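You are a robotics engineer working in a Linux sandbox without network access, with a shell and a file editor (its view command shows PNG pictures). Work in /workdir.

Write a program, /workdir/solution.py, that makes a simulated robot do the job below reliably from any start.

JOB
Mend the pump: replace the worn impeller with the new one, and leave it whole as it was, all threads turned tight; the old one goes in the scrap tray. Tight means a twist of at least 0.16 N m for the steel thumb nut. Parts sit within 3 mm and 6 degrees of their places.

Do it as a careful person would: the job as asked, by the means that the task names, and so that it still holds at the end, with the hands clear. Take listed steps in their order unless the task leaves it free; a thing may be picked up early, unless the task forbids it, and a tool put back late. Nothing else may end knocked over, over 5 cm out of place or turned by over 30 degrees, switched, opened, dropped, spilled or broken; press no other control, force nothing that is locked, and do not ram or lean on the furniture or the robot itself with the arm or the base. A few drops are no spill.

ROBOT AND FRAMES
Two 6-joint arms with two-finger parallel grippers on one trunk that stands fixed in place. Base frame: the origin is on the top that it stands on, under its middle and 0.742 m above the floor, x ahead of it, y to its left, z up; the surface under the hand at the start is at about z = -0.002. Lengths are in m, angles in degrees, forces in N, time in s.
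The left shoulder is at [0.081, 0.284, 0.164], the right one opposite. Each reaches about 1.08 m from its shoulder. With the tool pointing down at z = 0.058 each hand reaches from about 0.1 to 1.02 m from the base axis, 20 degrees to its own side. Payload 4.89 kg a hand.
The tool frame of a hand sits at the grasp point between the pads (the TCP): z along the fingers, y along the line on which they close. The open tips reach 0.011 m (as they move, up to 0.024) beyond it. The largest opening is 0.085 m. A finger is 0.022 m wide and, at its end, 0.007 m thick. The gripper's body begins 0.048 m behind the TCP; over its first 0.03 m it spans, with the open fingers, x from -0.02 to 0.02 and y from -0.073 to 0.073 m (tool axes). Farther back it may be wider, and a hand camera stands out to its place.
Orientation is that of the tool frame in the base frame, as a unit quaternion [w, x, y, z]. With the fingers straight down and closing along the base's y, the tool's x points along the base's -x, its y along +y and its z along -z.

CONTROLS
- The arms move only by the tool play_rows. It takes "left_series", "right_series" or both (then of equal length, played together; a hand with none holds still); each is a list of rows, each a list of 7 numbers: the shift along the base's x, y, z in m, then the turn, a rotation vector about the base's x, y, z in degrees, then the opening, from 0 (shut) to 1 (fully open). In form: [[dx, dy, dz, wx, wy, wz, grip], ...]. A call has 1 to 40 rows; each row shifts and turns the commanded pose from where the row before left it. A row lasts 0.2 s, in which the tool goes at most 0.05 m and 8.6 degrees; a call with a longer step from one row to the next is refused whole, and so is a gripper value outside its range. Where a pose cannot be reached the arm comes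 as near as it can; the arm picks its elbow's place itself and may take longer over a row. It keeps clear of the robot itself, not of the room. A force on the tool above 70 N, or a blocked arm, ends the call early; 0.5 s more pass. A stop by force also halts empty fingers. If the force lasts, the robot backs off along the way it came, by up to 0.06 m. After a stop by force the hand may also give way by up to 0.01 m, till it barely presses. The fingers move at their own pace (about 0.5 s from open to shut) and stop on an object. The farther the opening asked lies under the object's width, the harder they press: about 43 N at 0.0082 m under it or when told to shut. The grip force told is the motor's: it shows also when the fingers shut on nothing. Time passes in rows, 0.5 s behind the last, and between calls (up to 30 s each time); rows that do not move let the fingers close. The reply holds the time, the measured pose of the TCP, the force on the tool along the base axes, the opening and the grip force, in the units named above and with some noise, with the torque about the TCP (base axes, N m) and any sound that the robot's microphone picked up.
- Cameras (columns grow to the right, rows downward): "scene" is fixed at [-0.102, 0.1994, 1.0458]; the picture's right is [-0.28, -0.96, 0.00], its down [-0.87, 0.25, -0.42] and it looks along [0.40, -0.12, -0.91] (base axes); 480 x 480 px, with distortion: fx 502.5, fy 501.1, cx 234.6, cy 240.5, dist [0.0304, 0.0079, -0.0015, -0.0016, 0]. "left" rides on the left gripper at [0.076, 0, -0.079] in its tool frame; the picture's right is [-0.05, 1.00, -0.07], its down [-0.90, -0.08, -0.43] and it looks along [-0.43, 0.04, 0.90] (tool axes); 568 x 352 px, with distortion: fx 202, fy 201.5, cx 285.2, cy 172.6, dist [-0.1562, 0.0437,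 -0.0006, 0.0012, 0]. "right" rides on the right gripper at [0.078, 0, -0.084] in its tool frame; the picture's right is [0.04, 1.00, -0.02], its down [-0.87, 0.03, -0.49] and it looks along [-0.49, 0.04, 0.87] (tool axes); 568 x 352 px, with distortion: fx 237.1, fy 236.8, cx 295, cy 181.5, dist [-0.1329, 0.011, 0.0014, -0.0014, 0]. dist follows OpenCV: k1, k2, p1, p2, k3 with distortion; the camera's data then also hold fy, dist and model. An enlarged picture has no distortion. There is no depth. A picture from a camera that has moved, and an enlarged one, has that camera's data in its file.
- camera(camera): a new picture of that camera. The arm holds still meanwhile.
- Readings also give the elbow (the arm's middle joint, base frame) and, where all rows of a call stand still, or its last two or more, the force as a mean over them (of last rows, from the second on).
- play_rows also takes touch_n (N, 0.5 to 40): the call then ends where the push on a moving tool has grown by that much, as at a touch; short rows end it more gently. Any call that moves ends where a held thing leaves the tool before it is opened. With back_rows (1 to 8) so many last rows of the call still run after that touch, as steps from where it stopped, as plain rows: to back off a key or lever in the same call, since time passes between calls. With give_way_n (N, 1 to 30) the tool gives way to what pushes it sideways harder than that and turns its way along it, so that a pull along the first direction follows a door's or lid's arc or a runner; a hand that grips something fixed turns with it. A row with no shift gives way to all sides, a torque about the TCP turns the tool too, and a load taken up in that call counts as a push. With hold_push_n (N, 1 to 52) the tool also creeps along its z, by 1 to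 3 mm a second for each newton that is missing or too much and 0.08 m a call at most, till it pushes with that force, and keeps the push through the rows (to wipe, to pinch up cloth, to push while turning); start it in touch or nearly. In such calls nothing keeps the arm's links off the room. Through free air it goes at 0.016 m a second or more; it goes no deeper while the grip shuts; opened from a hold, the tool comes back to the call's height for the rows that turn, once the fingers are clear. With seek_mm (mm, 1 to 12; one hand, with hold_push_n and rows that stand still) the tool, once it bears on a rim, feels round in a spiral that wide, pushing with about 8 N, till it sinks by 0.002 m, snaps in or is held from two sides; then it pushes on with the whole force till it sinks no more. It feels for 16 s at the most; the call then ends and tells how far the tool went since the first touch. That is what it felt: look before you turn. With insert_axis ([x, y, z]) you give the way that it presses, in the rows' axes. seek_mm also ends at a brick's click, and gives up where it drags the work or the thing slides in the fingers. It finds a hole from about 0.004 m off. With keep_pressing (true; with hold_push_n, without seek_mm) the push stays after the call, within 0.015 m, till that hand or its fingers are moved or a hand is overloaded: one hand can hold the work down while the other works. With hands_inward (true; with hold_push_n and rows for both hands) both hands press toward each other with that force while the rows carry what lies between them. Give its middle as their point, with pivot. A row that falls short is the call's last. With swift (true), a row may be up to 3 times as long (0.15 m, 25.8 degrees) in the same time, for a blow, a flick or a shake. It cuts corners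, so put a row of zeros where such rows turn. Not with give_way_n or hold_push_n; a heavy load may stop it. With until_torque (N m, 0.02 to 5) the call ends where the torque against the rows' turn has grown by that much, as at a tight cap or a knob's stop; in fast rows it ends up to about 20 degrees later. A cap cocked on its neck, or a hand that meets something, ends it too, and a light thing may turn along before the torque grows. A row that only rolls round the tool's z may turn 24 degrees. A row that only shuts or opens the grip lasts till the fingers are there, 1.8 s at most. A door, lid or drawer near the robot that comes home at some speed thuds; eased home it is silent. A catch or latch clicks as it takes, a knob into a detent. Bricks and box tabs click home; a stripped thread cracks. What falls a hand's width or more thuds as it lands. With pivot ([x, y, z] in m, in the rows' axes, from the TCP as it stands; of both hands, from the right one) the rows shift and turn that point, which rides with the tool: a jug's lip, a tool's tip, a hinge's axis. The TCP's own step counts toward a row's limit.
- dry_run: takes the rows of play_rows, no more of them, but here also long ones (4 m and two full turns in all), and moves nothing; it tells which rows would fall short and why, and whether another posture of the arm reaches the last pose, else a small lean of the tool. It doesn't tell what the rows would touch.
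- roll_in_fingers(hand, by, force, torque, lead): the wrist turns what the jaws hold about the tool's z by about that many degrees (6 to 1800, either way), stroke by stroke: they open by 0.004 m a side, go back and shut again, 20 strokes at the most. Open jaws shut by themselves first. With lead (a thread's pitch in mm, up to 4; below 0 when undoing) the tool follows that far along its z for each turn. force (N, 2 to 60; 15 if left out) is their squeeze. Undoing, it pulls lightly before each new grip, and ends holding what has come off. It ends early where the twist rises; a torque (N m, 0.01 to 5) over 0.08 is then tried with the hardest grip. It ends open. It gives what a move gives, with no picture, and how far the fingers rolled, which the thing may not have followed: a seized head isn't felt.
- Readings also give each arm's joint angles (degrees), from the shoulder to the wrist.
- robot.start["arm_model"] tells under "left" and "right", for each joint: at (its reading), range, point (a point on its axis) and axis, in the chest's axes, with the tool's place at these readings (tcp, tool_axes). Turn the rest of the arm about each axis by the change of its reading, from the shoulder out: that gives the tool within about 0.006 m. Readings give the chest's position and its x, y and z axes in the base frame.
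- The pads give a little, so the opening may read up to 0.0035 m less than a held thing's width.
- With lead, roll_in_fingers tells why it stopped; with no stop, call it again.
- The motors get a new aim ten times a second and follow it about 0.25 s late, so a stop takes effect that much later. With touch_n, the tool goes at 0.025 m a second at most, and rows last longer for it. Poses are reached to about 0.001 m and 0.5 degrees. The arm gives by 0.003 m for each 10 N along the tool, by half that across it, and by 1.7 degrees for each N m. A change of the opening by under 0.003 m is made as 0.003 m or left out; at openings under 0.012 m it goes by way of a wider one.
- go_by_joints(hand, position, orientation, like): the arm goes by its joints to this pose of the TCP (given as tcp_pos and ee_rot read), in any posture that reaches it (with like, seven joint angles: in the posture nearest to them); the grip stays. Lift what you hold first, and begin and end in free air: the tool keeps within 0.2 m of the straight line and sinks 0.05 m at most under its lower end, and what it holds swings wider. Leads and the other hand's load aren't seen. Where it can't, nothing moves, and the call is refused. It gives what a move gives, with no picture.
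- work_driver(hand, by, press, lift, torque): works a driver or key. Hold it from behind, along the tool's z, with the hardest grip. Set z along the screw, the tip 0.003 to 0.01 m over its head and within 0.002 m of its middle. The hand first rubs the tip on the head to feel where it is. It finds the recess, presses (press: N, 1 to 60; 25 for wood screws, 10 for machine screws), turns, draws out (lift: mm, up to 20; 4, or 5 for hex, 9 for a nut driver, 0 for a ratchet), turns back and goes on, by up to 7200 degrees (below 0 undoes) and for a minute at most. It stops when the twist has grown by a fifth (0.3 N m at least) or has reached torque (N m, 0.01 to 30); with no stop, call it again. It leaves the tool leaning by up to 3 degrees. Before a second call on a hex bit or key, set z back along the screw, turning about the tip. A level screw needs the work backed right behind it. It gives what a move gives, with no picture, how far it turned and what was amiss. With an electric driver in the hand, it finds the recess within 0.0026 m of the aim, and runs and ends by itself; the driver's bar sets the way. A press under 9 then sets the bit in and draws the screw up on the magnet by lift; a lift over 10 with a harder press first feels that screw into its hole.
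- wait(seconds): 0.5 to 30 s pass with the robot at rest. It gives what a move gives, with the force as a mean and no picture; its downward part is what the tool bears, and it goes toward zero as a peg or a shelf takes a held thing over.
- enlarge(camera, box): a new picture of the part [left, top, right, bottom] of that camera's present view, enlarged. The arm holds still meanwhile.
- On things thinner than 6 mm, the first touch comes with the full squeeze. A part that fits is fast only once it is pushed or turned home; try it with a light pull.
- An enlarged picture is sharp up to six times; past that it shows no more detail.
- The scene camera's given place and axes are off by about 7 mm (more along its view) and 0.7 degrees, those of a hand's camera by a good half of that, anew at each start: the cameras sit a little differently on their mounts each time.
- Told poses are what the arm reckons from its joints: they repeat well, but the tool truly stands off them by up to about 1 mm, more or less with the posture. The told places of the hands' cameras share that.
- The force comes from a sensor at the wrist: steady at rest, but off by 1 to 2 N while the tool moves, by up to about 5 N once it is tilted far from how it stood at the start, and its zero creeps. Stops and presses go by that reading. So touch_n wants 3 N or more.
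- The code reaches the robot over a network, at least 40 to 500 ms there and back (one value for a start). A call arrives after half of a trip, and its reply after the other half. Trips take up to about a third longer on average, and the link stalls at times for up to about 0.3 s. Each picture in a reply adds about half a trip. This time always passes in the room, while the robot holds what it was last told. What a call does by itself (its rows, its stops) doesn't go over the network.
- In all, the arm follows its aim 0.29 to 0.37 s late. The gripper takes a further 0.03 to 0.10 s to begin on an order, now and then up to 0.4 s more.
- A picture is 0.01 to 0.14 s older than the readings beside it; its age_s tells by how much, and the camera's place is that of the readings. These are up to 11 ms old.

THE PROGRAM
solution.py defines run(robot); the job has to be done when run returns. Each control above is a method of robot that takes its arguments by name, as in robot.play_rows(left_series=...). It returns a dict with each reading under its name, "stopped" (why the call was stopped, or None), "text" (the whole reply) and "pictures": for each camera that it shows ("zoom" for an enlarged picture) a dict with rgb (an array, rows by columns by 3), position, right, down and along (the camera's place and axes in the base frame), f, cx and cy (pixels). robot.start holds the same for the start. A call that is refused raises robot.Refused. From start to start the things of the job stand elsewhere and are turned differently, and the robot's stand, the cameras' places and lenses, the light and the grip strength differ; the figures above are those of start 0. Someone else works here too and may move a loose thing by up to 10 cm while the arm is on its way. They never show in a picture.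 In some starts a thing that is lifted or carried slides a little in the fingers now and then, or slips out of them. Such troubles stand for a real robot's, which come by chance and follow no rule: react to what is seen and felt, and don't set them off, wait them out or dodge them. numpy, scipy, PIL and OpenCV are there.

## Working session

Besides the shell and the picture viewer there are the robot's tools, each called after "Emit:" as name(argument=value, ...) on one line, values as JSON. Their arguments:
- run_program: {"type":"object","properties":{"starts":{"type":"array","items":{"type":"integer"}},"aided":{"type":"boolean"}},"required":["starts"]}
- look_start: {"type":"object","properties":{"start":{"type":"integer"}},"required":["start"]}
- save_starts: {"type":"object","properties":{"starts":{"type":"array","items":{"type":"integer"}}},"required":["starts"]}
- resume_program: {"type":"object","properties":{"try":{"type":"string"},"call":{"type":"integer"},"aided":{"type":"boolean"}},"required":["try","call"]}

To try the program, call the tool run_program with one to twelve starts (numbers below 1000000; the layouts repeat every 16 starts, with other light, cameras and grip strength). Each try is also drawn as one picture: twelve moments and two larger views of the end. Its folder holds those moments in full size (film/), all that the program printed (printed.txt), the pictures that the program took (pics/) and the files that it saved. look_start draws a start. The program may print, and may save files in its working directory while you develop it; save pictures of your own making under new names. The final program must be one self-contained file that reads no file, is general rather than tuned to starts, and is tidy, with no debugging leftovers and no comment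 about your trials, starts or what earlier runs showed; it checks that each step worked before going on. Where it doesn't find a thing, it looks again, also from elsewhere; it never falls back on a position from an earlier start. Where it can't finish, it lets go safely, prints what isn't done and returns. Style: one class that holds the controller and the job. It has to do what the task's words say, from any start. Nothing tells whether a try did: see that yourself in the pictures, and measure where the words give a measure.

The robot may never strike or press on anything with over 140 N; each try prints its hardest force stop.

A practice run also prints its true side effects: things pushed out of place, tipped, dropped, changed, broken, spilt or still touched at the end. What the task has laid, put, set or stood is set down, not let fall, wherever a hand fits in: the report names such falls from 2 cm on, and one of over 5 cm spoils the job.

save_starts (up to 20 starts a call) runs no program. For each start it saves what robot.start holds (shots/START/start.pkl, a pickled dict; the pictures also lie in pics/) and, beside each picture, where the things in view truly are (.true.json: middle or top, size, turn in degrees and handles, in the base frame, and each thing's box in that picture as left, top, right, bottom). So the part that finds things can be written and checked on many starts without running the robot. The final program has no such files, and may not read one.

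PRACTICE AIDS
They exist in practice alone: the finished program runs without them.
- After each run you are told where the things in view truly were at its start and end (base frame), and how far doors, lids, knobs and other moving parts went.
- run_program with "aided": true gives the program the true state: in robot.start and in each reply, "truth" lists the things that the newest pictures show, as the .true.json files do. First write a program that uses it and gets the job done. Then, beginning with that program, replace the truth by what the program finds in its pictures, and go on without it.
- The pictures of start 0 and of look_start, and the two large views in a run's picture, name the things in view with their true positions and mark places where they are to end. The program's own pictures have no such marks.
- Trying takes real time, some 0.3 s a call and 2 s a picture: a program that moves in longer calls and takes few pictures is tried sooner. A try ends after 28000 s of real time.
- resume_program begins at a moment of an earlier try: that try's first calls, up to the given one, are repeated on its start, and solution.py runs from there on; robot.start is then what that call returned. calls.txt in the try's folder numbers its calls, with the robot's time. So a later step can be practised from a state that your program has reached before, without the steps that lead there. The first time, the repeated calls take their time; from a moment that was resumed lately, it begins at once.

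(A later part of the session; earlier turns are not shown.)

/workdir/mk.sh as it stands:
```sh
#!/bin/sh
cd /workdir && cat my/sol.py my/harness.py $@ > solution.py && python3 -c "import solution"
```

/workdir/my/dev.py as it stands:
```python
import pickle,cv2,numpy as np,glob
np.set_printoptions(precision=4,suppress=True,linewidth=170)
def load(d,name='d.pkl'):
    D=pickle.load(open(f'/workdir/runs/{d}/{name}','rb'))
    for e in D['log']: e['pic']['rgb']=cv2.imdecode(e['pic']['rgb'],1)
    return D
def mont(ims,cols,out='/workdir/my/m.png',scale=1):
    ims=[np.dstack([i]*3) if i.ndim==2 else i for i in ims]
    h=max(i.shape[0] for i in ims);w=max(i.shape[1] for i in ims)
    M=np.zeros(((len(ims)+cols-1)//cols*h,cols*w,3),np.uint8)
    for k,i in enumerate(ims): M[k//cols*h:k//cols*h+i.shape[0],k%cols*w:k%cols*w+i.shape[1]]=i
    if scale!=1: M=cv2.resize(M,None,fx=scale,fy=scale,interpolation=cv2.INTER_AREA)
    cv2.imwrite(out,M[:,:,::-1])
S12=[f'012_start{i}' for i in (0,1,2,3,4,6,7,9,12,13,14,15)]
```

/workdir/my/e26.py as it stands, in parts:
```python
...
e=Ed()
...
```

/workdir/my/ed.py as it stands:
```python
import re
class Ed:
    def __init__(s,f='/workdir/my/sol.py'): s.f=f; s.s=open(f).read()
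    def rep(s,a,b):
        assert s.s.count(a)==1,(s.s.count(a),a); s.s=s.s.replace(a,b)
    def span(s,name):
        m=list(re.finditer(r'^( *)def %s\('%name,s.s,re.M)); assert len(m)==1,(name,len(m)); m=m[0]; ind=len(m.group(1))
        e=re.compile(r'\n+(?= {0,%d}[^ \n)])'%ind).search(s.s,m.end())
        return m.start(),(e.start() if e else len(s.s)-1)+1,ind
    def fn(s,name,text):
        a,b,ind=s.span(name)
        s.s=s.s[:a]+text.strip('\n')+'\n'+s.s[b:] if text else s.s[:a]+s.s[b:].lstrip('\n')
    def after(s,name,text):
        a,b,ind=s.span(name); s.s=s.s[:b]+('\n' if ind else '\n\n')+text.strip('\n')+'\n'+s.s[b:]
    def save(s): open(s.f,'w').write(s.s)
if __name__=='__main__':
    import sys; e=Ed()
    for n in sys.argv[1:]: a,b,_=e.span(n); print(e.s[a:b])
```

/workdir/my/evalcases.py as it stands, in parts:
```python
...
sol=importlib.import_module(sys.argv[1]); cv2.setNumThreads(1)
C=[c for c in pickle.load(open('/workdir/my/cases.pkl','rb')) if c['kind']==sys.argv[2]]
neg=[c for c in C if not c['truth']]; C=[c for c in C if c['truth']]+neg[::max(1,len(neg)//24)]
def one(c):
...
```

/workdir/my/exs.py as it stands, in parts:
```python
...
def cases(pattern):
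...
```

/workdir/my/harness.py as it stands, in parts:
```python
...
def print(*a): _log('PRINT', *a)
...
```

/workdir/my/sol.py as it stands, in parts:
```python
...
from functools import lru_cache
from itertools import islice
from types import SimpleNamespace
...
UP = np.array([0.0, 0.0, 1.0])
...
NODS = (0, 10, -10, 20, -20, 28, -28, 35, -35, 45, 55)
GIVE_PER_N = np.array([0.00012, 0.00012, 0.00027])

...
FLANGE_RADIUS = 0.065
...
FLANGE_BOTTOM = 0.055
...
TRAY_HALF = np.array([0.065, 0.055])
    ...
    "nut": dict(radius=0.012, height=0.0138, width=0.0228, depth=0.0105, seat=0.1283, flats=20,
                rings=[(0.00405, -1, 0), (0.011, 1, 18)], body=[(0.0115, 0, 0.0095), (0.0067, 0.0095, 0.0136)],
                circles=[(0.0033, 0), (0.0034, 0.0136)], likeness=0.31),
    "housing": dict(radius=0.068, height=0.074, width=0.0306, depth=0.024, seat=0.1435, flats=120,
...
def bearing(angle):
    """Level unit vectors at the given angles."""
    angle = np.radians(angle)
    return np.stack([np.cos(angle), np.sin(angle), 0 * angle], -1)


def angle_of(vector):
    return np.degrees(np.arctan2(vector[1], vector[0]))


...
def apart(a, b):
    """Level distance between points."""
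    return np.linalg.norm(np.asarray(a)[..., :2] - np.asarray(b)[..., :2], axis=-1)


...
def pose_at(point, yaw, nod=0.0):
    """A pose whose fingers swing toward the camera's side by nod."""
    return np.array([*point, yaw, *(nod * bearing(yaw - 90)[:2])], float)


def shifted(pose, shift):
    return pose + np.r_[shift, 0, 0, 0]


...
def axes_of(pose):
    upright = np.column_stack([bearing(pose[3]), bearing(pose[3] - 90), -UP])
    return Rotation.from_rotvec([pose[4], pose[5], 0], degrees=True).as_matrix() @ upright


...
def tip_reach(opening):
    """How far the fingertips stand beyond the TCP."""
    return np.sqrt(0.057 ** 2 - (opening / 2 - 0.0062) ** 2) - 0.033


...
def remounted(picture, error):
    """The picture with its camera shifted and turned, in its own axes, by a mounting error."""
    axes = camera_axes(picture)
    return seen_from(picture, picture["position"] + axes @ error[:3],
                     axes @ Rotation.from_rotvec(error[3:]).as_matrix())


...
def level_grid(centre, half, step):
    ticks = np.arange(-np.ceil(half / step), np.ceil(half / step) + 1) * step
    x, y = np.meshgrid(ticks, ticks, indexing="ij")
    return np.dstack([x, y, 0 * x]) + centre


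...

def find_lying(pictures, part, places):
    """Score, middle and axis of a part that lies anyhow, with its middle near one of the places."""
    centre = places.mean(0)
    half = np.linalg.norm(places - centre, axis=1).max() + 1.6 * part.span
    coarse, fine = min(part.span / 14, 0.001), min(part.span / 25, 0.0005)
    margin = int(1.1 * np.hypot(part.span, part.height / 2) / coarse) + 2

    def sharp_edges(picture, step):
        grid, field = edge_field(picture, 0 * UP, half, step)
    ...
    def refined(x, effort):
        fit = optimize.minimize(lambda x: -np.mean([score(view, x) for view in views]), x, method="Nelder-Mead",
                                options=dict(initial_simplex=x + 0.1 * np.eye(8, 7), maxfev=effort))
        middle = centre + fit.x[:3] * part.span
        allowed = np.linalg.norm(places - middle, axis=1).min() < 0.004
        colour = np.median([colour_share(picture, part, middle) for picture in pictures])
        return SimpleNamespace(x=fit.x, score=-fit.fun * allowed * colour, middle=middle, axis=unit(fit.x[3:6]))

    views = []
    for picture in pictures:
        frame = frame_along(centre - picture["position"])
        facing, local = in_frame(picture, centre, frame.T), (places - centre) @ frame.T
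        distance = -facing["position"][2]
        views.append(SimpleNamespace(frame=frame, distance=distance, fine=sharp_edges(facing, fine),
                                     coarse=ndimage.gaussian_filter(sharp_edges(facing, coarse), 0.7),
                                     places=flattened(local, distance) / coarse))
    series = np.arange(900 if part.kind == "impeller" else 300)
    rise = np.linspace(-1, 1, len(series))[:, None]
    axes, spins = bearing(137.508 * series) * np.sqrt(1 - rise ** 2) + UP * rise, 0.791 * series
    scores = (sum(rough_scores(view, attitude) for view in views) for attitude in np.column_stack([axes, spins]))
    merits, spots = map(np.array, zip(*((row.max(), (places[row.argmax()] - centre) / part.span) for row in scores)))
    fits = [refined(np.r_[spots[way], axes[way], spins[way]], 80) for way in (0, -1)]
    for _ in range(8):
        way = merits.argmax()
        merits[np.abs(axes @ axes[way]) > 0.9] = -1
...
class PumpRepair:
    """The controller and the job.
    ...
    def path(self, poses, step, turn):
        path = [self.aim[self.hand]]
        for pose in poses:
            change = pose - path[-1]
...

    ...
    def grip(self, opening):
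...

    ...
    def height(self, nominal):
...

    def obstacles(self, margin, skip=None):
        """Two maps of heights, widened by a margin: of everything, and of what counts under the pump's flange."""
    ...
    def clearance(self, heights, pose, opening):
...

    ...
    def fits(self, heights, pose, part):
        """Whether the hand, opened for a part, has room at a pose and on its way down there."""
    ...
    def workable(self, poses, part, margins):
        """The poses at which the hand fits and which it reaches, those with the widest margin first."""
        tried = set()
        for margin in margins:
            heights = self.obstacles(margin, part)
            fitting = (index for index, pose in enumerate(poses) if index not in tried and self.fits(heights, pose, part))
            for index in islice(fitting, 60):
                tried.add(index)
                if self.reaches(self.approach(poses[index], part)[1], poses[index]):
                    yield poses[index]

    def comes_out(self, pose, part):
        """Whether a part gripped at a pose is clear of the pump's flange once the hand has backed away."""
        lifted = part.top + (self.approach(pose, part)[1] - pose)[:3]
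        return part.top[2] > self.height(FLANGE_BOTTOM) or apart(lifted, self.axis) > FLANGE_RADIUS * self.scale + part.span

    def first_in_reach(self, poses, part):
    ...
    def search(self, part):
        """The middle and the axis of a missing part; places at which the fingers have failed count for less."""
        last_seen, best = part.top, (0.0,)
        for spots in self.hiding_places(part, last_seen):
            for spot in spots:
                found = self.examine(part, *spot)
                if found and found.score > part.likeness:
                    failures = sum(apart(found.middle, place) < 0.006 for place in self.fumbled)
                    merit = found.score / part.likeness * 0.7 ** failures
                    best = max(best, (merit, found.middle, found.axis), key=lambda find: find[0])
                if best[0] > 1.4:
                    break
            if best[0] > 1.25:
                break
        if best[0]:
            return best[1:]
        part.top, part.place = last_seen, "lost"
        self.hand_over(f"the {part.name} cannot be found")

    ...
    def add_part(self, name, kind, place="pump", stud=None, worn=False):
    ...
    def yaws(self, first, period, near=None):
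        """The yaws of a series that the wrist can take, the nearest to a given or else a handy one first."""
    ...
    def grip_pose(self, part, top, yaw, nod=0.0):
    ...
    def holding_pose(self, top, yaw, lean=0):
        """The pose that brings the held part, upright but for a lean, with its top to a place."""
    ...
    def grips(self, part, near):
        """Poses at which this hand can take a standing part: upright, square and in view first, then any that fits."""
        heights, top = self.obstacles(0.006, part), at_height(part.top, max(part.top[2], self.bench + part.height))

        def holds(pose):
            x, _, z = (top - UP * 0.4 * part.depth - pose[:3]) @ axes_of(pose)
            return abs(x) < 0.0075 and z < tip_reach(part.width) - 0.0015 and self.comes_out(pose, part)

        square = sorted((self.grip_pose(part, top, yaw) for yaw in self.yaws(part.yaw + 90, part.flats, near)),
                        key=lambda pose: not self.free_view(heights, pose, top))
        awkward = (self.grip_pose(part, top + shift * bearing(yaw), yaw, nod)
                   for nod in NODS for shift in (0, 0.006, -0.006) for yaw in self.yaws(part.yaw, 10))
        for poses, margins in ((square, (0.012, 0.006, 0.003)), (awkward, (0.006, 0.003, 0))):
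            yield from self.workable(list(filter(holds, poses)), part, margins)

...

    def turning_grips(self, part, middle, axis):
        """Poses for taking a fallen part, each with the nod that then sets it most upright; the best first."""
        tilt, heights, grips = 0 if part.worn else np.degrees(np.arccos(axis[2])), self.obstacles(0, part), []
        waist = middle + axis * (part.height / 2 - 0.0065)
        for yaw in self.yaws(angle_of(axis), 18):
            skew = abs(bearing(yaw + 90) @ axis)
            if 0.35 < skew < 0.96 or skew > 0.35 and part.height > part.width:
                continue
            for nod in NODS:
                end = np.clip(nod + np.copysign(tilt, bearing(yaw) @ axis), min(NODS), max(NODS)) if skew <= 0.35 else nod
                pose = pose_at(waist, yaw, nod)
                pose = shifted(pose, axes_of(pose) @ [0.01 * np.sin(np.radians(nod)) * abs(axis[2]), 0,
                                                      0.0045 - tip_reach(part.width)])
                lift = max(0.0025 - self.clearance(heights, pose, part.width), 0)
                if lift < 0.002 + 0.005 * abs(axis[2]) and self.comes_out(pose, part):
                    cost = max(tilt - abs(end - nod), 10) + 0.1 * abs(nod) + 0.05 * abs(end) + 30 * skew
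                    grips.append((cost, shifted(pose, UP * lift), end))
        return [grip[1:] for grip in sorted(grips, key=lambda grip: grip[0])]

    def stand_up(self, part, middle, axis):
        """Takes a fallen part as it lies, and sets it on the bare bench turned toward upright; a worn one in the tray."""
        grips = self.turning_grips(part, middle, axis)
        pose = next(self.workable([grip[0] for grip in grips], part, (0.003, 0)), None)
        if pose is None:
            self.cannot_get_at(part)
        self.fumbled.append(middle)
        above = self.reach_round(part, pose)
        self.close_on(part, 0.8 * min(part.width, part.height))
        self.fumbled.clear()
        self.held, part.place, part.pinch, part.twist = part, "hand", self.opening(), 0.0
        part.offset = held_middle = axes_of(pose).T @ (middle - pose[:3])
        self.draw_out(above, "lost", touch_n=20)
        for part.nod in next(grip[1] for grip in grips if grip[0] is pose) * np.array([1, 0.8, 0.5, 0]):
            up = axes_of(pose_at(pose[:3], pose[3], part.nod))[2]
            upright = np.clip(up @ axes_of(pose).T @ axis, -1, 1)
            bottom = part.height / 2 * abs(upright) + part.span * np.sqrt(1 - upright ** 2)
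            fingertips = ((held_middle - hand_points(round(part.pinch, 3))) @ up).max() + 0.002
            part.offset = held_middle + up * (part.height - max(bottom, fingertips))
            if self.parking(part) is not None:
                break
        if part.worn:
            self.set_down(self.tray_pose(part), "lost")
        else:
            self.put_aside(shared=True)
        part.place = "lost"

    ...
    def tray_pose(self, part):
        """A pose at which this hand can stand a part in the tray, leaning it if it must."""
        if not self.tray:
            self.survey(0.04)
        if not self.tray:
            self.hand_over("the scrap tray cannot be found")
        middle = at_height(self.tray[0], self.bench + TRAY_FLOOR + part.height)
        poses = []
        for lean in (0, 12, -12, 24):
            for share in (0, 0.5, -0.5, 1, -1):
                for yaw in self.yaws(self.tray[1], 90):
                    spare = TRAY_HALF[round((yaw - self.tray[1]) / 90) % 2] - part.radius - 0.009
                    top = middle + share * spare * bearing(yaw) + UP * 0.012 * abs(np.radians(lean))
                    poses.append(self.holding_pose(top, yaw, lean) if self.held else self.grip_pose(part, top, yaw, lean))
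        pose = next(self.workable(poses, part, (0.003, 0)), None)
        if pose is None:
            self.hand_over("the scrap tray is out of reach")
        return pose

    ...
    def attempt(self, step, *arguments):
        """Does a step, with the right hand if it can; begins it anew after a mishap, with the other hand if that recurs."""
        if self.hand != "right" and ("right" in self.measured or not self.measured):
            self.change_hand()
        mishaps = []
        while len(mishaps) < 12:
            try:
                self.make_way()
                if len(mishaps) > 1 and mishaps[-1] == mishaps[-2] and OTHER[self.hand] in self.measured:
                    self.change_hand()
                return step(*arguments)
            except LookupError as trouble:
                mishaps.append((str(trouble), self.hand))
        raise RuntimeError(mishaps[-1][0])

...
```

```bash
cd /workdir; ./tr 039_start3 915 1400 "steel" | cut -c1-150 | head -70; echo; ./tr 039_start9 140 690 "steel" | cut -c1-150 | head -60
```

```text
918 PRINT third nut slipped out of fingers
919 ex [0.255 0.045 -0.006] => (0.122, [0.256 0.018 -0.001], [-0.42 0.89 0.17]) 
955 ex [0.264 0.003 -0.006] => (0.556, [0.263 0.002 0.000], [0.02 -0.02 -1. ]) 
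1026 < stand_up 
1026 ex [0.331 0.196 -0.006] => (0.371, [0.328 0.196 0.006], [0.48 -0.87 -0.15]) 
1062 ex [0.33 0.198 -0.006] => (0.367, [0.327 0.196 0.005], [0.47 -0.86 -0.17]) 
1073 ex [0.105 0.171 -0.006] => 
1087 ex [0.138 0.222 -0.006] => (0.200, [0.135 0.209 0.004], [-0.17 0.98 -0.06]) 
1105 ex [0.171 0.228 -0.006] => (0.245, [0.171 0.214 -0.000], [-0.07 1. 0.06]) 
1117 ex [0.51 -0.492 -0.006] => 
1117 ex [0.212 0.175 0.064] => (0.243, [0.211 0.155 0.094 ], [0.07 -1. -0.01]) 
1127 ex [0.215 0.130 0.064] => (0.156, [0.218 0.148 0.106], [0.02 1. -0.02]) 
1138 ex [0.172 0.195 0.064] => (0.179, [0.171 0.192 0.108], [0.66 0.41 -0.63]) 
1152 ex [0.175 0.150 0.064] => 
1152 ex [0.178 0.106 0.064] => (0.280, [0.153 0.097 0.111], [0.9 -0.44 0.03]) 
1162 ex [0.135 0.170 0.064] => (0.259, [0.125 0.144 0.093], [0.16 -0.99 0.03]) 
1172 ex [0.138 0.126 0.064] => (0.202, [0.136 0.117 0.120], [-0.9 0.44 -0.03]) 
1188 ex [0.247 0.150 -0.006] => (0.142, [0.227 0.142 0.004], [0.88 0.06 -0.46]) 
1197 ex [0.226 0.201 -0.006] => (0.187, [0.211 0.189 0.001 ], [-0.97 -0.03 0.25]) 
1203 ex [0.226 0.100 -0.006] => (0.162, [0.216 0.096 -0.001], [0.07 -0.97 -0.24]) 
1213 ex [0.175 0.222 -0.006] => (0.251, [0.174 0.215 0.012], [-0.04 1. 0.01]) 
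1223 ex [0.175 0.079 -0.006] => (0.169, [0.178 0.093 -0.002], [0.06 -0.59 0.8 ]) 
1234 ex [0.124 0.201 -0.006] => 
1238 ex [0.124 0.100 -0.006] => (0.136, [0.152 0.089 0.006], [0.05 -0.89 -0.46]) 
1250 ex [0.103 0.150 -0.006] => (0.221, [0.117 0.150 0.010], [-0.87 -0.08 -0.48]) 
1256 ex [0.186 -0.035 -0.002] => (0.223, [0.170 -0.066 0.007], [-0.34 0.59 -0.73]) 
1266 ex [0.137 -0.053 -0.002] => (0.223, [0.169 -0.066 0.009], [-0.57 0.27 -0.77]) 
1277 ex [0.155 -0.102 -0.002] => (0.175, [0.181 -0.075 -0.000], [-0.13 -0.66 0.74]) 
1288 ex [0.204 -0.084 -0.002] => (0.208, [0.173 -0.068 0.005], [0.44 -0.11 -0.89]) 
1324 ex [0.099 0.168 -0.006] => 
1341 ex [0.33 0.198 -0.006] => (0.377, [0.328 0.195 0.006], [0.48 -0.87 -0.13]) 
1351 ex [0.129 0.219 -0.006] => (0.232, [0.134 0.204 -0.000], [-0.11 0.99 -0.11]) 
1371 ex [0.111 0.192 -0.006] => 
1387 ex [0.162 0.225 -0.006] 

144 PRINT SLIP first nut [0.247 0.036 0.174]
145 PRINT first nut slipped out of fingers
203 ex [0.288 -0.06 -0.009] => (0.546, [0.286 -0.059 -0.000], [0. 0.04 -1. ]) 
240 PRINT first nut slipped out of fingers
242 ex [0.261 0.211 -0.009] => (0.014, [0.242 0.196 0.005], [-0.87 0.48 0.15]) 
278 ex [0.261 0.285 -0.009] => (0.545, [0.261 0.284 -0.001], [0.02 0.02 -1. ]) 
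308 < stand_up 
308 ex [0.285 0.195 -0.009] => (0.377, [0.287 0.194 0.006 ], [-0. 1. -0.03]) 
344 ex [0.288 0.195 -0.009] => (0.369, [0.288 0.194 0.004], [-0.02 1. -0.03]) 
355 ex [-0.018 -0.3 -0.009] => 
385 ex [0.522 -0.291 -0.009] => 
385 ex [0.462 -0.27 -0.009] => 
385 ex [0.489 -0.279 -0.009] => 
385 ex [0.221 0.056 0.066] => (0.223, [0.239 0.032 0.106], [-0.28 0.02 0.96]) 
396 ex [0.178 0.078 0.066] => (0.180, [0.167 0.083 0.095], [-0.84 -0.54 -0. ]) 
407 ex [0.181 0.030 0.066] => 
407 ex [0.223 0.008 0.066] => (0.254, [0.220 0.014 0.110], [-0.02 -0.99 -0.1 ]) 
415 ex [0.138 0.052 0.066] => (0.180, [0.156 0.045 0.073], [0.88 -0.48 -0.04]) 
427 ex [0.183 -0.017 0.066] => (0.182, [0.173 -0.025 0.109], [0.34 0.94 -0.06]) 
438 ex [0.141 0.004 0.066] => (0.224, [0.137 -0.006 0.116], [-0.81 0.4 -0.42]) 
445 ex [0.235 0.084 -0.009] => (0.151, [0.232 0.079 0.000], [0.98 0.03 -0.22]) 
456 ex [0.181 0.106 -0.009] => (0.228, [0.195 0.131 0.011], [-0.88 -0.47 -0.03]) 
467 ex [0.257 0.030 -0.009] => (0.122, [0.235 0.032 -0.005 ], [0.58 0.02 -0.81]) 
479 ex [0.127 0.084 -0.009] => (0.141, [0.135 0.087 -0.003], [0.05 -0.96 0.26]) 
490 ex [0.235 -0.023 -0.009] => (0.161, [0.208 -0.040 0.015], [0.45 -0.89 0.02]) 
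501 ex [0.104 0.030 -0.009] => (0.186, [0.119 0.013 0.010], [-0.88 -0.05 -0.47]) 
507 ex [0.181 -0.045 -0.009] => (0.181, [0.187 -0.035 -0.001 ], [-0.44 0.26 0.86]) 
514 ex [0.127 -0.023 -0.009] => (0.151, [0.131 -0.012 0.018], [-0.82 -0.54 -0.19]) 
522 ex [0.221 -0.140 -0.005] => (0.083, [0.233 -0.165 0.002], [-0.16 -0.24 -0.96]) 
533 ex [0.191 -0.183 -0.005] => (0.065, [0.214 -0.185 0.000], [-0.89 -0.46 -0.03]) 
546 ex [0.234 -0.213 -0.005] => (0.082, [0.213 -0.194 -0.003], [-0.03 0.5 -0.86]) 
559 ex [0.264 -0.170 -0.005] => (0.080, [0.235 -0.164 0.001], [0.02 -0.03 -1. ]) 
595 ex [0.132 -0.024 -0.009] => 
599 ex [0.288 0.192 -0.009] => (0.386, [0.287 0.194 0.006], [-0. 1. -0.04]) 
609 ex [0.111 0.015 -0.009] => (0.154, [0.110 -0.001 -0.001], [-0.95 0.03 -0.3 ]) 
616 ex [-0.027 -0.306 -0.009] => 
636 ex [0.48 -0.282 -0.009] => 
667 < stand_up 
667 ex [0.344 0.256 -0.009] => (0.501, [0.343 0.259 -0.001], [-0.02 0.01 1. ]) 
```

```bash
tail -2 /tmp/bash_jobs.1000/0a55decba318/stdout; cd /workdir/my; sed -i "s/C=\[c for c in C if c\['truth'\]\]+neg/C=[c for c in C if c['truth'] and c['truth'][0]['tilt']>20]+[c for c in C if c['truth'] and c['truth'][0]['tilt']<=20][:6]+neg/" evalcases.py; export OMP_NUM_THREADS=1 OPENBLAS_NUM_THREADS=1; for k in nut cap; do for s in sol_v10 sol; do echo $k $s; python3 evalcases.py $s $k; done; done
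```

```text
t0 s0.53 1 0.7mm | t0 s0.61 2 0.9mm | t0 s0.62 2 0.5mm | t0 s0.67 1 0.8mm | t0 s0.69 2 0.8mm | t0 s0.69 1 0.3mm | t0 s0.72 1 0.8mm | t0 s0.72 1 0.7mm | t0 s0.73 1 0.5mm | t0 s0.76 0 0.4mm | t0 s0.76 1 0.7mm | t0 s0.76 1 0.2mm | t0 s0.76 1 0.5mm | t0 s0.77 1 0.5mm | t91 s0.51 91 1.3mm | t103 s0.40 103 1.1mm | t180 s0.56 175 0.7mm | t180 s0.57 176 1.7mm | t180 s0.58 176 2.4mm | t180 s0.58 177 0.6mm
neg [0.22 0.22 0.22 0.24 0.24 0.25 0.5  0.63] cpu 12.152688134846152
nut sol_v10
t0 s0.49 2 1.8mm | t0 s0.50 2 1.1mm | t0 s0.51 1 1.9mm | t0 s0.52 1 2.0mm | t0 s0.53 2 0.5mm | t0 s0.54 2 0.7mm | t90 s0.36 99 2.0mm | t90 s0.37 99 3.0mm | t90 s0.38 90 1.8mm | t90 s0.38 92 2.2mm | t90 s0.40 93 1.2mm | t90 s0.44 91 0.8mm | t90 s0.44 92 0.9mm | t90 s0.45 92 1.2mm | t90 s0.48 92 2.5mm | t90 s0.49 91 0.6mm | t90 s0.51 90 1.9mm | t90 s0.52 91 1.5mm | t90 s0.53 91 1.9mm | t180 s0.49 179 1.3mm | t180 s0.53 179 1.1mm | t180 s0.54 179 0.7mm | t180 s0.54 179 0.3mm | t180 s0.55 177 0.3mm
neg [0.28 0.3  0.32 0.32 0.36 0.4  0.46 0.55] cpu 5.233301598
nut sol
t0 s0.49 2 1.9mm | t0 s0.51 9 1.3mm | t0 s0.51 3 2.6mm | t0 s0.53 2 2.1mm | t0 s0.53 3 0.5mm | t0 s0.54 2 1.0mm | t90 s0.33 99 1.9mm | t90 s0.36 99 4.2mm | t90 s0.39 86 1.5mm | t90 s0.39 91 0.4mm | t90 s0.40 93 1.8mm | t90 s0.41 92 0.5mm | t90 s0.43 86 0.7mm | t90 s0.44 93 2.0mm | t90 s0.48 90 2.5mm | t90 s0.49 92 0.8mm | t90 s0.50 91 1.9mm | t90 s0.52 91 1.6mm | t90 s0.53 91 2.0mm | t180 s0.49 5 3.1mm | t180 s0.52 175 0.8mm | t180 s0.52 179 0.7mm | t180 s0.53 177 0.2mm | t180 s0.53 178 0.4mm
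neg [0.25 0.29 0.32 0.34 0.36 0.38 0.47 0.53] cpu 4.599254278686274
cap sol_v10
t0 s0.47 1 0.4mm | t0 s0.53 3 0.9mm | t0 s0.54 1 1.4mm | t0 s0.54 2 1.6mm | t0 s0.54 1 0.8mm | t0 s0.56 1 1.1mm | t86 s0.48 94 0.7mm | t86 s0.49 90 0.5mm | t87 s0.46 90 0.7mm | t87 s0.48 90 1.0mm | t88 s0.49 90 0.3mm | t90 s0.44 82 0.9mm | t90 s0.46 98 1.5mm | t180 s0.39 179 0.8mm | t180 s0.45 179 1.3mm | t180 s0.45 179 1.7mm | t180 s0.46 177 1.8mm
neg [0.17 0.18 0.2  0.2  0.2  0.21 0.23 0.27] cpu 4.443966268803572
cap sol
t0 s0.46 2 0.2mm | t0 s0.51 1 0.6mm | t0 s0.54 1 1.5mm | t0 s0.54 1 1.4mm | t0 s0.54 1 0.8mm | t0 s0.55 1 0.8mm | t86 s0.46 95 0.6mm | t86 s0.49 90 0.4mm | t87 s0.47 91 1.2mm | t87 s0.48 90 0.9mm | t88 s0.47 90 0.3mm | t90 s0.51 90 0.7mm | t90 s0.54 91 0.7mm | t180 s0.39 180 0.7mm | t180 s0.44 179 1.3mm | t180 s0.44 179 1.0mm | t180 s0.48 177 0.5mm
neg [0.17 0.18 0.18 0.18 0.2  0.2  0.2  0.23] cpu 4.815790874785715
```

```bash
cd /workdir/my; cat > /tmp/tune.py <<'E'
import sys; sys.path.insert(0,'/workdir/my')
import pickle,cv2,time,numpy as np, inspect
from multiprocessing import Pool
import sol; cv2.setNumThreads(1)
src=inspect.getsource(sol.find_lying).split("    series = np.arange")[0]+"    return refined, centre\n"
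exec(src.replace('def find_lying','def setup'),vars(sol))
C=[c for c in pickle.load(open('/workdir/my/cases.pkl','rb')) if c['kind']=='nut' and len(c['truth'])==1]
C=[c for c in C if c['truth'][0]['tilt']>20]+[c for c in C if c['truth'][0]['tilt']<=20 and c['truth'][0]['centre'][2]<0.03][::4]
base=dict(R=0.0115,h=0.0095,r=0.0067,H=0.0136,c0=0.0033,c1=0.0034)
V=[{},{'R':0.0112},{'R':0.0118},{'h':0.009},{'h':0.01},{'r':0.0064},{'r':0.0061},{'H':0.0131},{'H':0.0141},{'c0':0.003},{'c0':0.004},{'c1':0.003},{'c1':0.004}]
if len(sys.argv)>1: V=eval(sys.argv[1])
def one(c):
    job=sol.PumpRepair.__new__(sol.PumpRepair); job.scale=c['scale']; job.pump_yaw=0; job.parts=[]; job.axis=np.zeros(3); job.bench=0
    part=job.add_part('x',c['kind']); mid=np.array(c['truth'][0]['centre']); t=c['truth'][0]['tilt']
    places=np.vstack([sol.level_grid(mid+sol.UP*z,0.004,0.002).reshape(-1,3) for z in (-0.002,0,0.002)])
    pics=[sol.remounted(dict(e['pic'],rgb=cv2.imdecode(e['pic']['rgb'],1)),e['err']) for e in c['E']]
    r=sol.find_lying(pics,part,places); refined,centre=sol.setup(pics,part,places); out=[]
    x=r.x.copy()
    if t<20: x[3:6]=[0,0,1]
    if t>160: x[3:6]=[0,0,-1]
    for v in V:
        p=dict(base,**v); part.body=np.array([(p['R'],0,p['h']),(p['r'],p['h'],p['H'])])*job.scale; part.circles=np.array([(p['c0'],0),(p['c1'],p['H'])]+p.get('more',[]))*job.scale
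        def best(x): return max(refined(x+np.r_[d*x[3:6]/np.linalg.norm(x[3:6]),0,0,0,0],130).score for d in (-0.2,0,0.2))
        a,b=best(x),best(x*[1,1,1,-1,-1,-1,1]); out.append((max(a,b),abs(a-b)) if 20<t<160 else (a,a-b))
    return t,np.array(out)
with Pool(2) as p: R=p.map(one,C)
for k,v in enumerate(V):
    print(v,' | '.join('t%d s%.3f/%.3f m%.3f/%.3f'%(T,*(lambda a:(a[:,0].mean(),a[:,0].min(),a[:,1].mean(),a[:,1].min()))(np.array([o[k] for t,o in R if abs(t-T)<30]))) for T in (0,90,180)))
E
export OMP_NUM_THREADS=1 OPENBLAS_NUM_THREADS=1; time python3 /tmp/tune.py
```

```text
{} t0 s0.514/0.459 m0.170/0.146 | t90 s0.445/0.377 m0.146/0.081 | t180 s0.515/0.473 m0.086/-0.009
{'R': 0.0112} t0 s0.512/0.431 m0.168/0.156 | t90 s0.443/0.380 m0.137/0.079 | t180 s0.503/0.445 m0.074/-0.028
{'R': 0.0118} t0 s0.494/0.464 m0.163/0.141 | t90 s0.438/0.366 m0.142/0.081 | t180 s0.505/0.483 m0.109/-0.006
{'h': 0.009} t0 s0.514/0.463 m0.175/0.154 | t90 s0.429/0.361 m0.142/0.049 | t180 s0.513/0.476 m0.086/-0.011
{'h': 0.01} t0 s0.511/0.460 m0.162/0.144 | t90 s0.423/0.367 m0.129/0.101 | t180 s0.514/0.470 m0.084/-0.012
{'r': 0.0064} t0 s0.514/0.459 m0.176/0.151 | t90 s0.446/0.374 m0.146/0.078 | t180 s0.524/0.497 m0.096/0.015
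{'r': 0.0061} t0 s0.514/0.459 m0.181/0.159 | t90 s0.443/0.372 m0.141/0.075 | t180 s0.464/0.452 m0.035/-0.030
{'H': 0.0131} t0 s0.514/0.459 m0.164/0.142 | t90 s0.423/0.356 m0.128/0.070 | t180 s0.513/0.475 m0.085/-0.007
{'H': 0.0141} t0 s0.514/0.459 m0.175/0.151 | t90 s0.431/0.376 m0.141/0.062 | t180 s0.515/0.473 m0.087/-0.009
{'c0': 0.003} t0 s0.513/0.455 m0.169/0.149 | t90 s0.447/0.379 m0.152/0.084 | t180 s0.515/0.473 m0.067/-0.019
{'c0': 0.004} t0 s0.487/0.398 m0.143/0.118 | t90 s0.444/0.380 m0.148/0.066 | t180 s0.515/0.473 m0.155/0.089
{'c1': 0.003} t0 s0.514/0.459 m0.173/0.149 | t90 s0.445/0.377 m0.146/0.079 | t180 s0.513/0.482 m0.084/-0.000
{'c1': 0.004} t0 s0.514/0.459 m0.180/0.159 | t90 s0.442/0.353 m0.144/0.081 | t180 s0.482/0.426 m0.054/-0.056
real	5m7.411s
user	9m55.594s
sys	0m0.452s
```

```bash
cd /workdir/my; cat > /tmp/x.py <<'E'
from ed import *
e=Ed()
e.rep("(0.0067, 0.0095, 0.0136)],\n                circles=[(0.0033, 0), (0.0034, 0.0136)], likeness=0.31)","(0.0065, 0.0095, 0.0136)],\n                circles=[(0.004, 0), (0.0033, 0.0136)], likeness=0.3)")
e.save()
E
PYTHONPATH=. python3 /tmp/x.py; cat >> evalcases.py <<'E'
for c,(r,t) in zip(C,R):
    if not c['truth'] and r.score>0.27: print(c['run'],c['n'],round(r.score,2),r.middle.round(3),r.axis.round(1))
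E
export OMP_NUM_THREADS=1 OPENBLAS_NUM_THREADS=1; sed -i 's/len(neg)\/\/24/len(neg)\/\/int(sys.argv[3])/' evalcases.py; python3 evalcases.py sol nut 160
```

```text
t0 s0.45 2 0.5mm | t0 s0.45 8 0.1mm | t0 s0.46 7 1.0mm | t0 s0.50 2 2.5mm | t0 s0.51 2 2.0mm | t0 s0.52 2 1.3mm | t90 s0.33 99 2.2mm | t90 s0.37 99 3.2mm | t90 s0.37 100 1.7mm | t90 s0.37 90 1.0mm | t90 s0.39 90 1.1mm | t90 s0.40 93 1.6mm | t90 s0.42 90 0.6mm | t90 s0.45 93 2.0mm | t90 s0.48 90 2.4mm | t90 s0.49 91 1.7mm | t90 s0.49 92 0.7mm | t90 s0.52 91 1.5mm | t90 s0.53 91 2.0mm | t180 s0.50 178 0.7mm | t180 s0.53 179 0.7mm | t180 s0.53 179 0.8mm | t180 s0.54 179 0.2mm | t180 s0.56 178 0.2mm
neg [0.46 0.46 0.48 0.52 0.53 0.55 0.55 0.56] cpu 4.929219194732241
024_start1 213 0.46 [0.3   0.292 0.002] [ 0.  0. -1.]
024_start15 206 0.46 [0.249 0.062 0.119] [ 0.  -0.1  1. ]
024_start8 274 0.4 [0.157 0.003 0.128] [-0.1  0.   1. ]
024_start8 292 0.31 [0.157 0.004 0.127] [ 0. -0.  1.]
024_start8 298 0.27 [0.241 0.051 0.113] [0.3 0.1 0.9]
024_start8 304 0.28 [0.137 0.07  0.081] [-0. -1.  0.]
024_start9 227 0.28 [0.177 0.098 0.   ] [ 0.1 -1.  -0. ]
029_start7 172 0.48 [ 0.256 -0.085  0.003] [ 0.2 -0.   1. ]
032_start0 285 0.38 [0.281 0.121 0.006] [-0.1  0.  -1. ]
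032_start0 326 0.4 [0.282 0.121 0.006] [ 0. -0. -1.]
032_start14 255 0.55 [ 0.163  0.026 -0.003] [-0. -0. -1.]
038_start1 241 0.52 [0.268 0.004 0.003] [ 0.  0. -1.]
038_start1 614 0.32 [0.197 0.203 0.01 ] [-0.1 -1.   0. ]
038_start1 748 0.37 [0.24  0.133 0.113] [ 0.1 -0.1  1. ]
038_start1 767 0.41 [0.241 0.132 0.114] [0.  0.1 1. ]
038_start4 1341 0.28 [ 0.142 -0.024  0.125] [-0.4  0.9  0.1]
038_start4 1409 0.29 [ 0.177 -0.01  -0.002] [-0.1 -1.  -0. ]
038_start4 1486 0.33 [ 0.016 -0.21   0.01 ] [ 0.2  0.1 -1. ]
038_start4 1509 0.28 [ 0.016 -0.21   0.009] [ 0.1  0.1 -1. ]
038_start4 1520 0.31 [ 0.015 -0.211  0.01 ] [-0.  0. -1.]
038_start4 1968 0.33 [ 0.016 -0.212  0.009] [-0.1 -0.1 -1. ]
038_start4 2452 0.35 [ 0.018 -0.212  0.01 ] [ 0.   0.1 -1. ]
038_start6 283 0.38 [0.212 0.123 0.111] [-0.   0.1 -1. ]
038_start6 297 0.41 [0.253 0.095 0.112] [ 0. -0.  1.]
038_start6 355 0.53 [0.235 0.224 0.003] [ 0.  0. -1.]
039_start3 966 0.56 [0.264 0.002 0.   ] [ 0. -0. -1.]
039_start3 1127 0.38 [0.232 0.153 0.114] [-0.1  0.2  1. ]
039_start3 1138 0.38 [0.231 0.154 0.114] [-0.1 -0.   1. ]
039_start3 1152 0.34 [0.147 0.197 0.115] [-0.1  0.   1. ]
039_start3 1172 0.27 [0.144 0.196 0.116] [0.1 0.  1. ]
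039_start6 283 0.34 [0.254 0.095 0.111] [-0.1  0.   1. ]
039_start6 302 0.43 [0.253 0.095 0.112] [-0.  -0.1  1. ]
039_start6 348 0.33 [0.129 0.04  0.005] [ 0. -0. -1.]
039_start9 289 0.55 [ 0.261  0.284 -0.001] [ 0.  0. -1.]
039_start9 407 0.33 [0.15  0.078 0.121] [-0.1  0.2  1. ]
039_start9 427 0.28 [0.151 0.077 0.121] [-0.2  0.3  0.9]
```

```bash
cd /workdir/my; cat > /tmp/x.py <<'E'
from ed import *
e=Ed()
e.rep("if best[0] > 1.25:","if best[0] > 1.2:")
e.rep("from itertools import islice","from itertools import islice, product")
e.rep("GIVE_PER_N =","PAD_SHIFTS = (0, 0.006, -0.006)\nGIVE_PER_N =")
e.rep("for nod in NODS for shift in (0, 0.006, -0.006) for yaw in self.yaws(part.yaw, 10))","for nod, shift, yaw in product(NODS, PAD_SHIFTS, self.yaws(part.yaw, 10)))")
e.fn("turning_grips",'''    def turning_grips(self, part, middle, axis):
        """Poses for taking a fallen part, each with the nod that then sets it most upright; the best first."""
        tilt, heights, grips = 0 if part.worn else np.degrees(np.arccos(axis[2])), self.obstacles(0, part), []
        waist = middle + axis * (part.height / 2 - 0.0065)
        for yaw, nod, shift in product(self.yaws(angle_of(axis), 18), NODS, PAD_SHIFTS):
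            skew, end = abs(bearing(yaw + 90) @ axis), nod
            if skew < 0.35:
                end = np.clip(nod + np.copysign(tilt, bearing(yaw) @ axis), min(NODS), max(NODS))
            elif part.height > part.width:
                continue
            pose = pose_at(waist, yaw, nod)
            pose = shifted(pose, axes_of(pose) @ [shift + 0.01 * np.sin(np.radians(nod)) * abs(axis[2]), 0,
                                                  0.0045 - tip_reach(part.width)])
            lift = max(0.0025 - self.clearance(heights, pose, part.width), 0)
            if lift < 0.002 + 0.005 * abs(axis[2]) and self.comes_out(pose, part):
                cost = max(tilt - abs(end - nod), 10) + 0.1 * abs(nod) + 0.05 * abs(end) + 30 * skew
                grips.append((cost + 40 * bool(shift) + 100 * (0.35 < skew < 0.96), shifted(pose, UP * lift), end))
        return [grip[1:] for grip in sorted(grips, key=lambda grip: grip[0])]
''')
e.rep('''            fitting = (index for index, pose in enumerate(poses) if index not in tried and self.fits(heights, pose, part))
''','''            fitting = (index for index, pose in enumerate(poses)
                       if index not in tried and self.fits(heights, pose, part))
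''')
e.rep('''        return part.top[2] > self.height(FLANGE_BOTTOM) or apart(lifted, self.axis) > FLANGE_RADIUS * self.scale + part.span
''','''        return (part.top[2] > self.height(FLANGE_BOTTOM)
                or apart(lifted, self.axis) > FLANGE_RADIUS * self.scale + part.span)
''')
e.rep('"""Takes a fallen part as it lies, and sets it on the bare bench turned toward upright; a worn one in the tray."""','"""Takes a fallen part as it lies and sets it down, turned toward upright; a worn one goes in the tray."""')
e.rep('''        poses = []
        for lean in (0, 12, -12, 24):
            for share in (0, 0.5, -0.5, 1, -1):
                for yaw in self.yaws(self.tray[1], 90):
                    spare = TRAY_HALF[round((yaw - self.tray[1]) / 90) % 2] - part.radius - 0.009
                    top = middle + share * spare * bearing(yaw) + UP * 0.012 * abs(np.radians(lean))
                    poses.append(self.holding_pose(top, yaw, lean) if self.held else self.grip_pose(part, top, yaw, lean))
''','''        poses = []
        for lean, share, yaw in product((0, 12, -12, 24), (0, 0.5, -0.5, 1, -1), self.yaws(self.tray[1], 90)):
            spare = TRAY_HALF[round((yaw - self.tray[1]) / 90) % 2] - part.radius - 0.009
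            top = middle + share * spare * bearing(yaw) + UP * 0.012 * abs(np.radians(lean))
            poses.append(self.holding_pose(top, yaw, lean) if self.held else self.grip_pose(part, top, yaw, lean))
''')
e.rep('"""Does a step, with the right hand if it can; begins it anew after a mishap, with the other hand if that recurs."""','"""Does a step, with the right hand if it can; after a mishap anew, with the other hand if that recurs."""')
e.save()
E
PYTHONPATH=. python3 /tmp/x.py; awk 'length>120{print FILENAME": "FNR": "length}' sol.py; cd ..; cat > /tmp/d.py <<'E'
import sys,os,time; sys.path.insert(0,'/workdir/my')
from dev import *
from sol import *
D=pickle.load(open('/workdir/runs/039_start6/d.pkl','rb'))
job=PumpRepair.__new__(PumpRepair); vars(job).update(pickle.loads(D['saved'][1155]))
nut=[p for p in job.parts if 'third' in p.name][0]; nut.place='lost'; nut.top=np.array([0.401,0.084,0.005])
mid=np.array([0.399,0.090,0.006]); ax=np.array([0.293,-0.954,-0.043])
H=job.obstacles(0,nut); t=time.time()
gr=job.turning_grips(nut,mid,ax); print(len(gr),time.time()-t)
for p,e in gr[:10]: print(p,e,job.fits(H,p,nut))
E
python3 /tmp/d.py; ./hl 039_start3 815 836 200 | head -20; ./hl 039_start15 445 532 200 | tail -20; ./lg 039_start15 525 532 200
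```

```text
25 0.23137927055358887
[  0.399    0.0899   0.0253 161.0732   0.       0.    ] 0 True
[  0.3959   0.091    0.025  161.0732  -3.2436  -9.4593] -10 True
[  0.3929   0.092    0.0242 161.0732  -6.4872 -18.9187] -20 True
[  0.3929   0.092    0.0242 341.0732  -6.4872 -18.9187] 20 True
[  0.3906   0.0928   0.024  341.0732  -9.0821 -26.4861] 28 True
[  0.3906   0.0928   0.024  161.0732  -9.0821 -26.4861] -28 False
[  0.3887   0.0935   0.0236 161.0732 -11.3526 -33.1077] -35 False
[  0.3887   0.0935   0.0236 341.0732 -11.3526 -33.1077] 35 True
[  0.3957   0.09     0.025  179.0732  -0.1618  -9.9987] -10 False
[  0.3926   0.09     0.0242 179.0732  -0.3235 -19.9974] -20 False
815 PRINT second nut's stud is out of reach
815 > fit_nut <second nut bench [0.254 0.254 0.005] y-191.1>
827 < sight True <second nut bench [0.255 0.255 0.006] y-191.1>
827 > pick_up <second nut bench [0.255 0.255 0.006] y-191.1>, 132.000
831 . play 11 {'touch_n': 5} [0.255 0.255 0.022 98.760] F [-0.4, 1.7, 1.6] Tz 0.02 o 0.032 g 0.1 
835 PRINT arm does not get where it has to (out of reach)
836 > fit_nut <second nut bench [0.255 0.255 0.006] y-191.1>
445 TRUE worn impeller (0.271, -0.114, 0.009) -85.0 0
445 < scrap <worn impeller tray [0.270 -0.113 0.015] y4.9>
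445 > fit_impeller <new impeller bench [0.128 0.187 0.011] y58.5>
469 < sight True <new impeller bench [0.128 0.187 0.011] y59.0>
469 > pick_up <new impeller bench [0.128 0.187 0.011] y59.0>, None
531 PRINT arm does not get where it has to (out of reach)
531 > fit_impeller <new impeller bench [0.128 0.187 0.011] y59.0>
 525 1004.5 . dry right hand would fall short: row 12, 13, 14 (row 12: the arm would meet the other arm; short by 0.005 m and 7.0 degrees; another p
 527 1004.5 . dry right hand would fall short: row 11 (row 11: the arm would meet the other arm; short by 0.1 m and 1.0 degrees; no clear posture re
 528 1016.5 . play 12 [0.1298 0.1816 0.0663 261.4883] F [-1.4, -0.4, 0.9] Tz 0.02 o 0.0536 g 0.0 
 529 1017.5 . play 1 [0.1299 0.1816 0.0664 261.4883] F [-1.4, -0.7, 1.3] Tz 0.02 o 0.0536 g 0.0 
 530 1018.4 . play 1 [0.1299 0.1815 0.0664 261.4883] F [-1.1, -0.7, 1.1] Tz 0.02 o 0.0536 g 0.1 
 531 1019.4 . play 1 [0.1299 0.1815 0.0664 261.4883] F [-1.1, -0.7, 1.1] Tz 0.01 o 0.0536 g 0.0 
 531 1019.4 !! pick_up LookupError('the arm does not get where it has to (out of reach)')
 531 1019.4 !! fetch LookupError('the arm does not get where it has to (out of reach)')
 531 1019.4 !! fit_impeller LookupError('the arm does not get where it has to (out of reach)')
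 531 1019.4 PRINT arm does not get where it has to (out of reach)
 531 1019.4 > make_way 
 531 1019.4 > back_out 
 531 1019.4 > fit_impeller <new impeller bench [0.1288 0.1875 0.0117] y59.0>
 531 1019.4 > fetch <new impeller bench [0.1288 0.1875 0.0117] y59.0>
 531 1019.4 > find <new impeller bench [0.1288 0.1875 0.0117] y59.0>
 531 1019.4 > sight <new impeller bench [0.1288 0.1875 0.0117] y59.0>
 532 1019.4 . dry right hand would fall short: row 2, 3, 4, 5, 6, 7, 8, 9, 10, 11 (row 2: the arm would meet the other arm; short by 0.001 m and 5.0
```

```bash
cd /workdir; wc -l my/sol.py; grep -n "PAD_SHIFTS\|> 1.2:" my/sol.py; ./lg 039_start3 827 836 200 | head -20; ./mk.sh; ls runs | tail -3
```

```text
1674 my/sol.py
27:PAD_SHIFTS = (0, 0.006, -0.006)
1078:            if best[0] > 1.2:
1293:                   for nod, shift, yaw in product(NODS, PAD_SHIFTS, self.yaws(part.yaw, 10)))
1324:        for yaw, nod, shift in product(self.yaws(angle_of(axis), 18), NODS, PAD_SHIFTS):
 827 1666.1 < find_face <face s0.81 f0.80 z0.9942 [0.2553 0.2559 0.0059]>
 827 1666.1 < sight True <second nut bench [0.2553 0.2559 0.0066] y-191.1>
 827 1666.1 < find <second nut bench [0.2553 0.2559 0.0066] y-191.1>
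 827 1666.1 > pick_up <second nut bench [0.2553 0.2559 0.0066] y-191.1>, 132.0000
 830 1670.6 . play 14 [0.2549 0.2557 0.062 98.9217] F [-0.9, 2.0, 0.7] Tz 0.02 o 0.0329 g 0.1 
 831 1673.6 . play 11 {'touch_n': 5} [0.2552 0.2557 0.0223 98.7601] F [-0.4, 1.7, 1.6] Tz 0.02 o 0.0329 g 0.1 
 832 1674.6 . play 1 [0.2553 0.2557 0.0223 98.7601] F [-0.5, 1.8, 1.8] Tz 0.02 o 0.0329 g 0.0 
 833 1675.6 . play 1 [0.2552 0.2557 0.0223 98.7601] F [-0.3, 2.1, 1.6] Tz 0.02 o 0.0329 g 0.0 
 834 1676.6 . play 1 [0.2552 0.2557 0.0223 98.7601] F [-0.6, 1.8, 1.5] Tz 0.01 o 0.0329 g 0.0 
 835 1677.6 . play 1 [0.2552 0.2557 0.0223 98.7601] F [-0.5, 1.7, 1.6] Tz 0.02 o 0.0329 g 0.0 
 835 1677.6 !! pick_up LookupError('the arm does not get where it has to (out of reach)')
 835 1677.6 !! fetch LookupError('the arm does not get where it has to (out of reach)')
 835 1677.6 !! fit_nut LookupError('the arm does not get where it has to (out of reach)')
 835 1677.6 PRINT arm does not get where it has to (out of reach)
 835 1677.6 > make_way 
 835 1677.6 > back_out 
 836 1679.2 . play 4 [0.2549 0.2557 0.0619 98.7601] F [-0.4, 2.0, 0.4] Tz 0.01 o 0.0329 g 0.1 
 836 1679.2 > fit_nut <second nut bench [0.2553 0.2559 0.0066] y-191.1>
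039_start6
039_start8
039_start9
```

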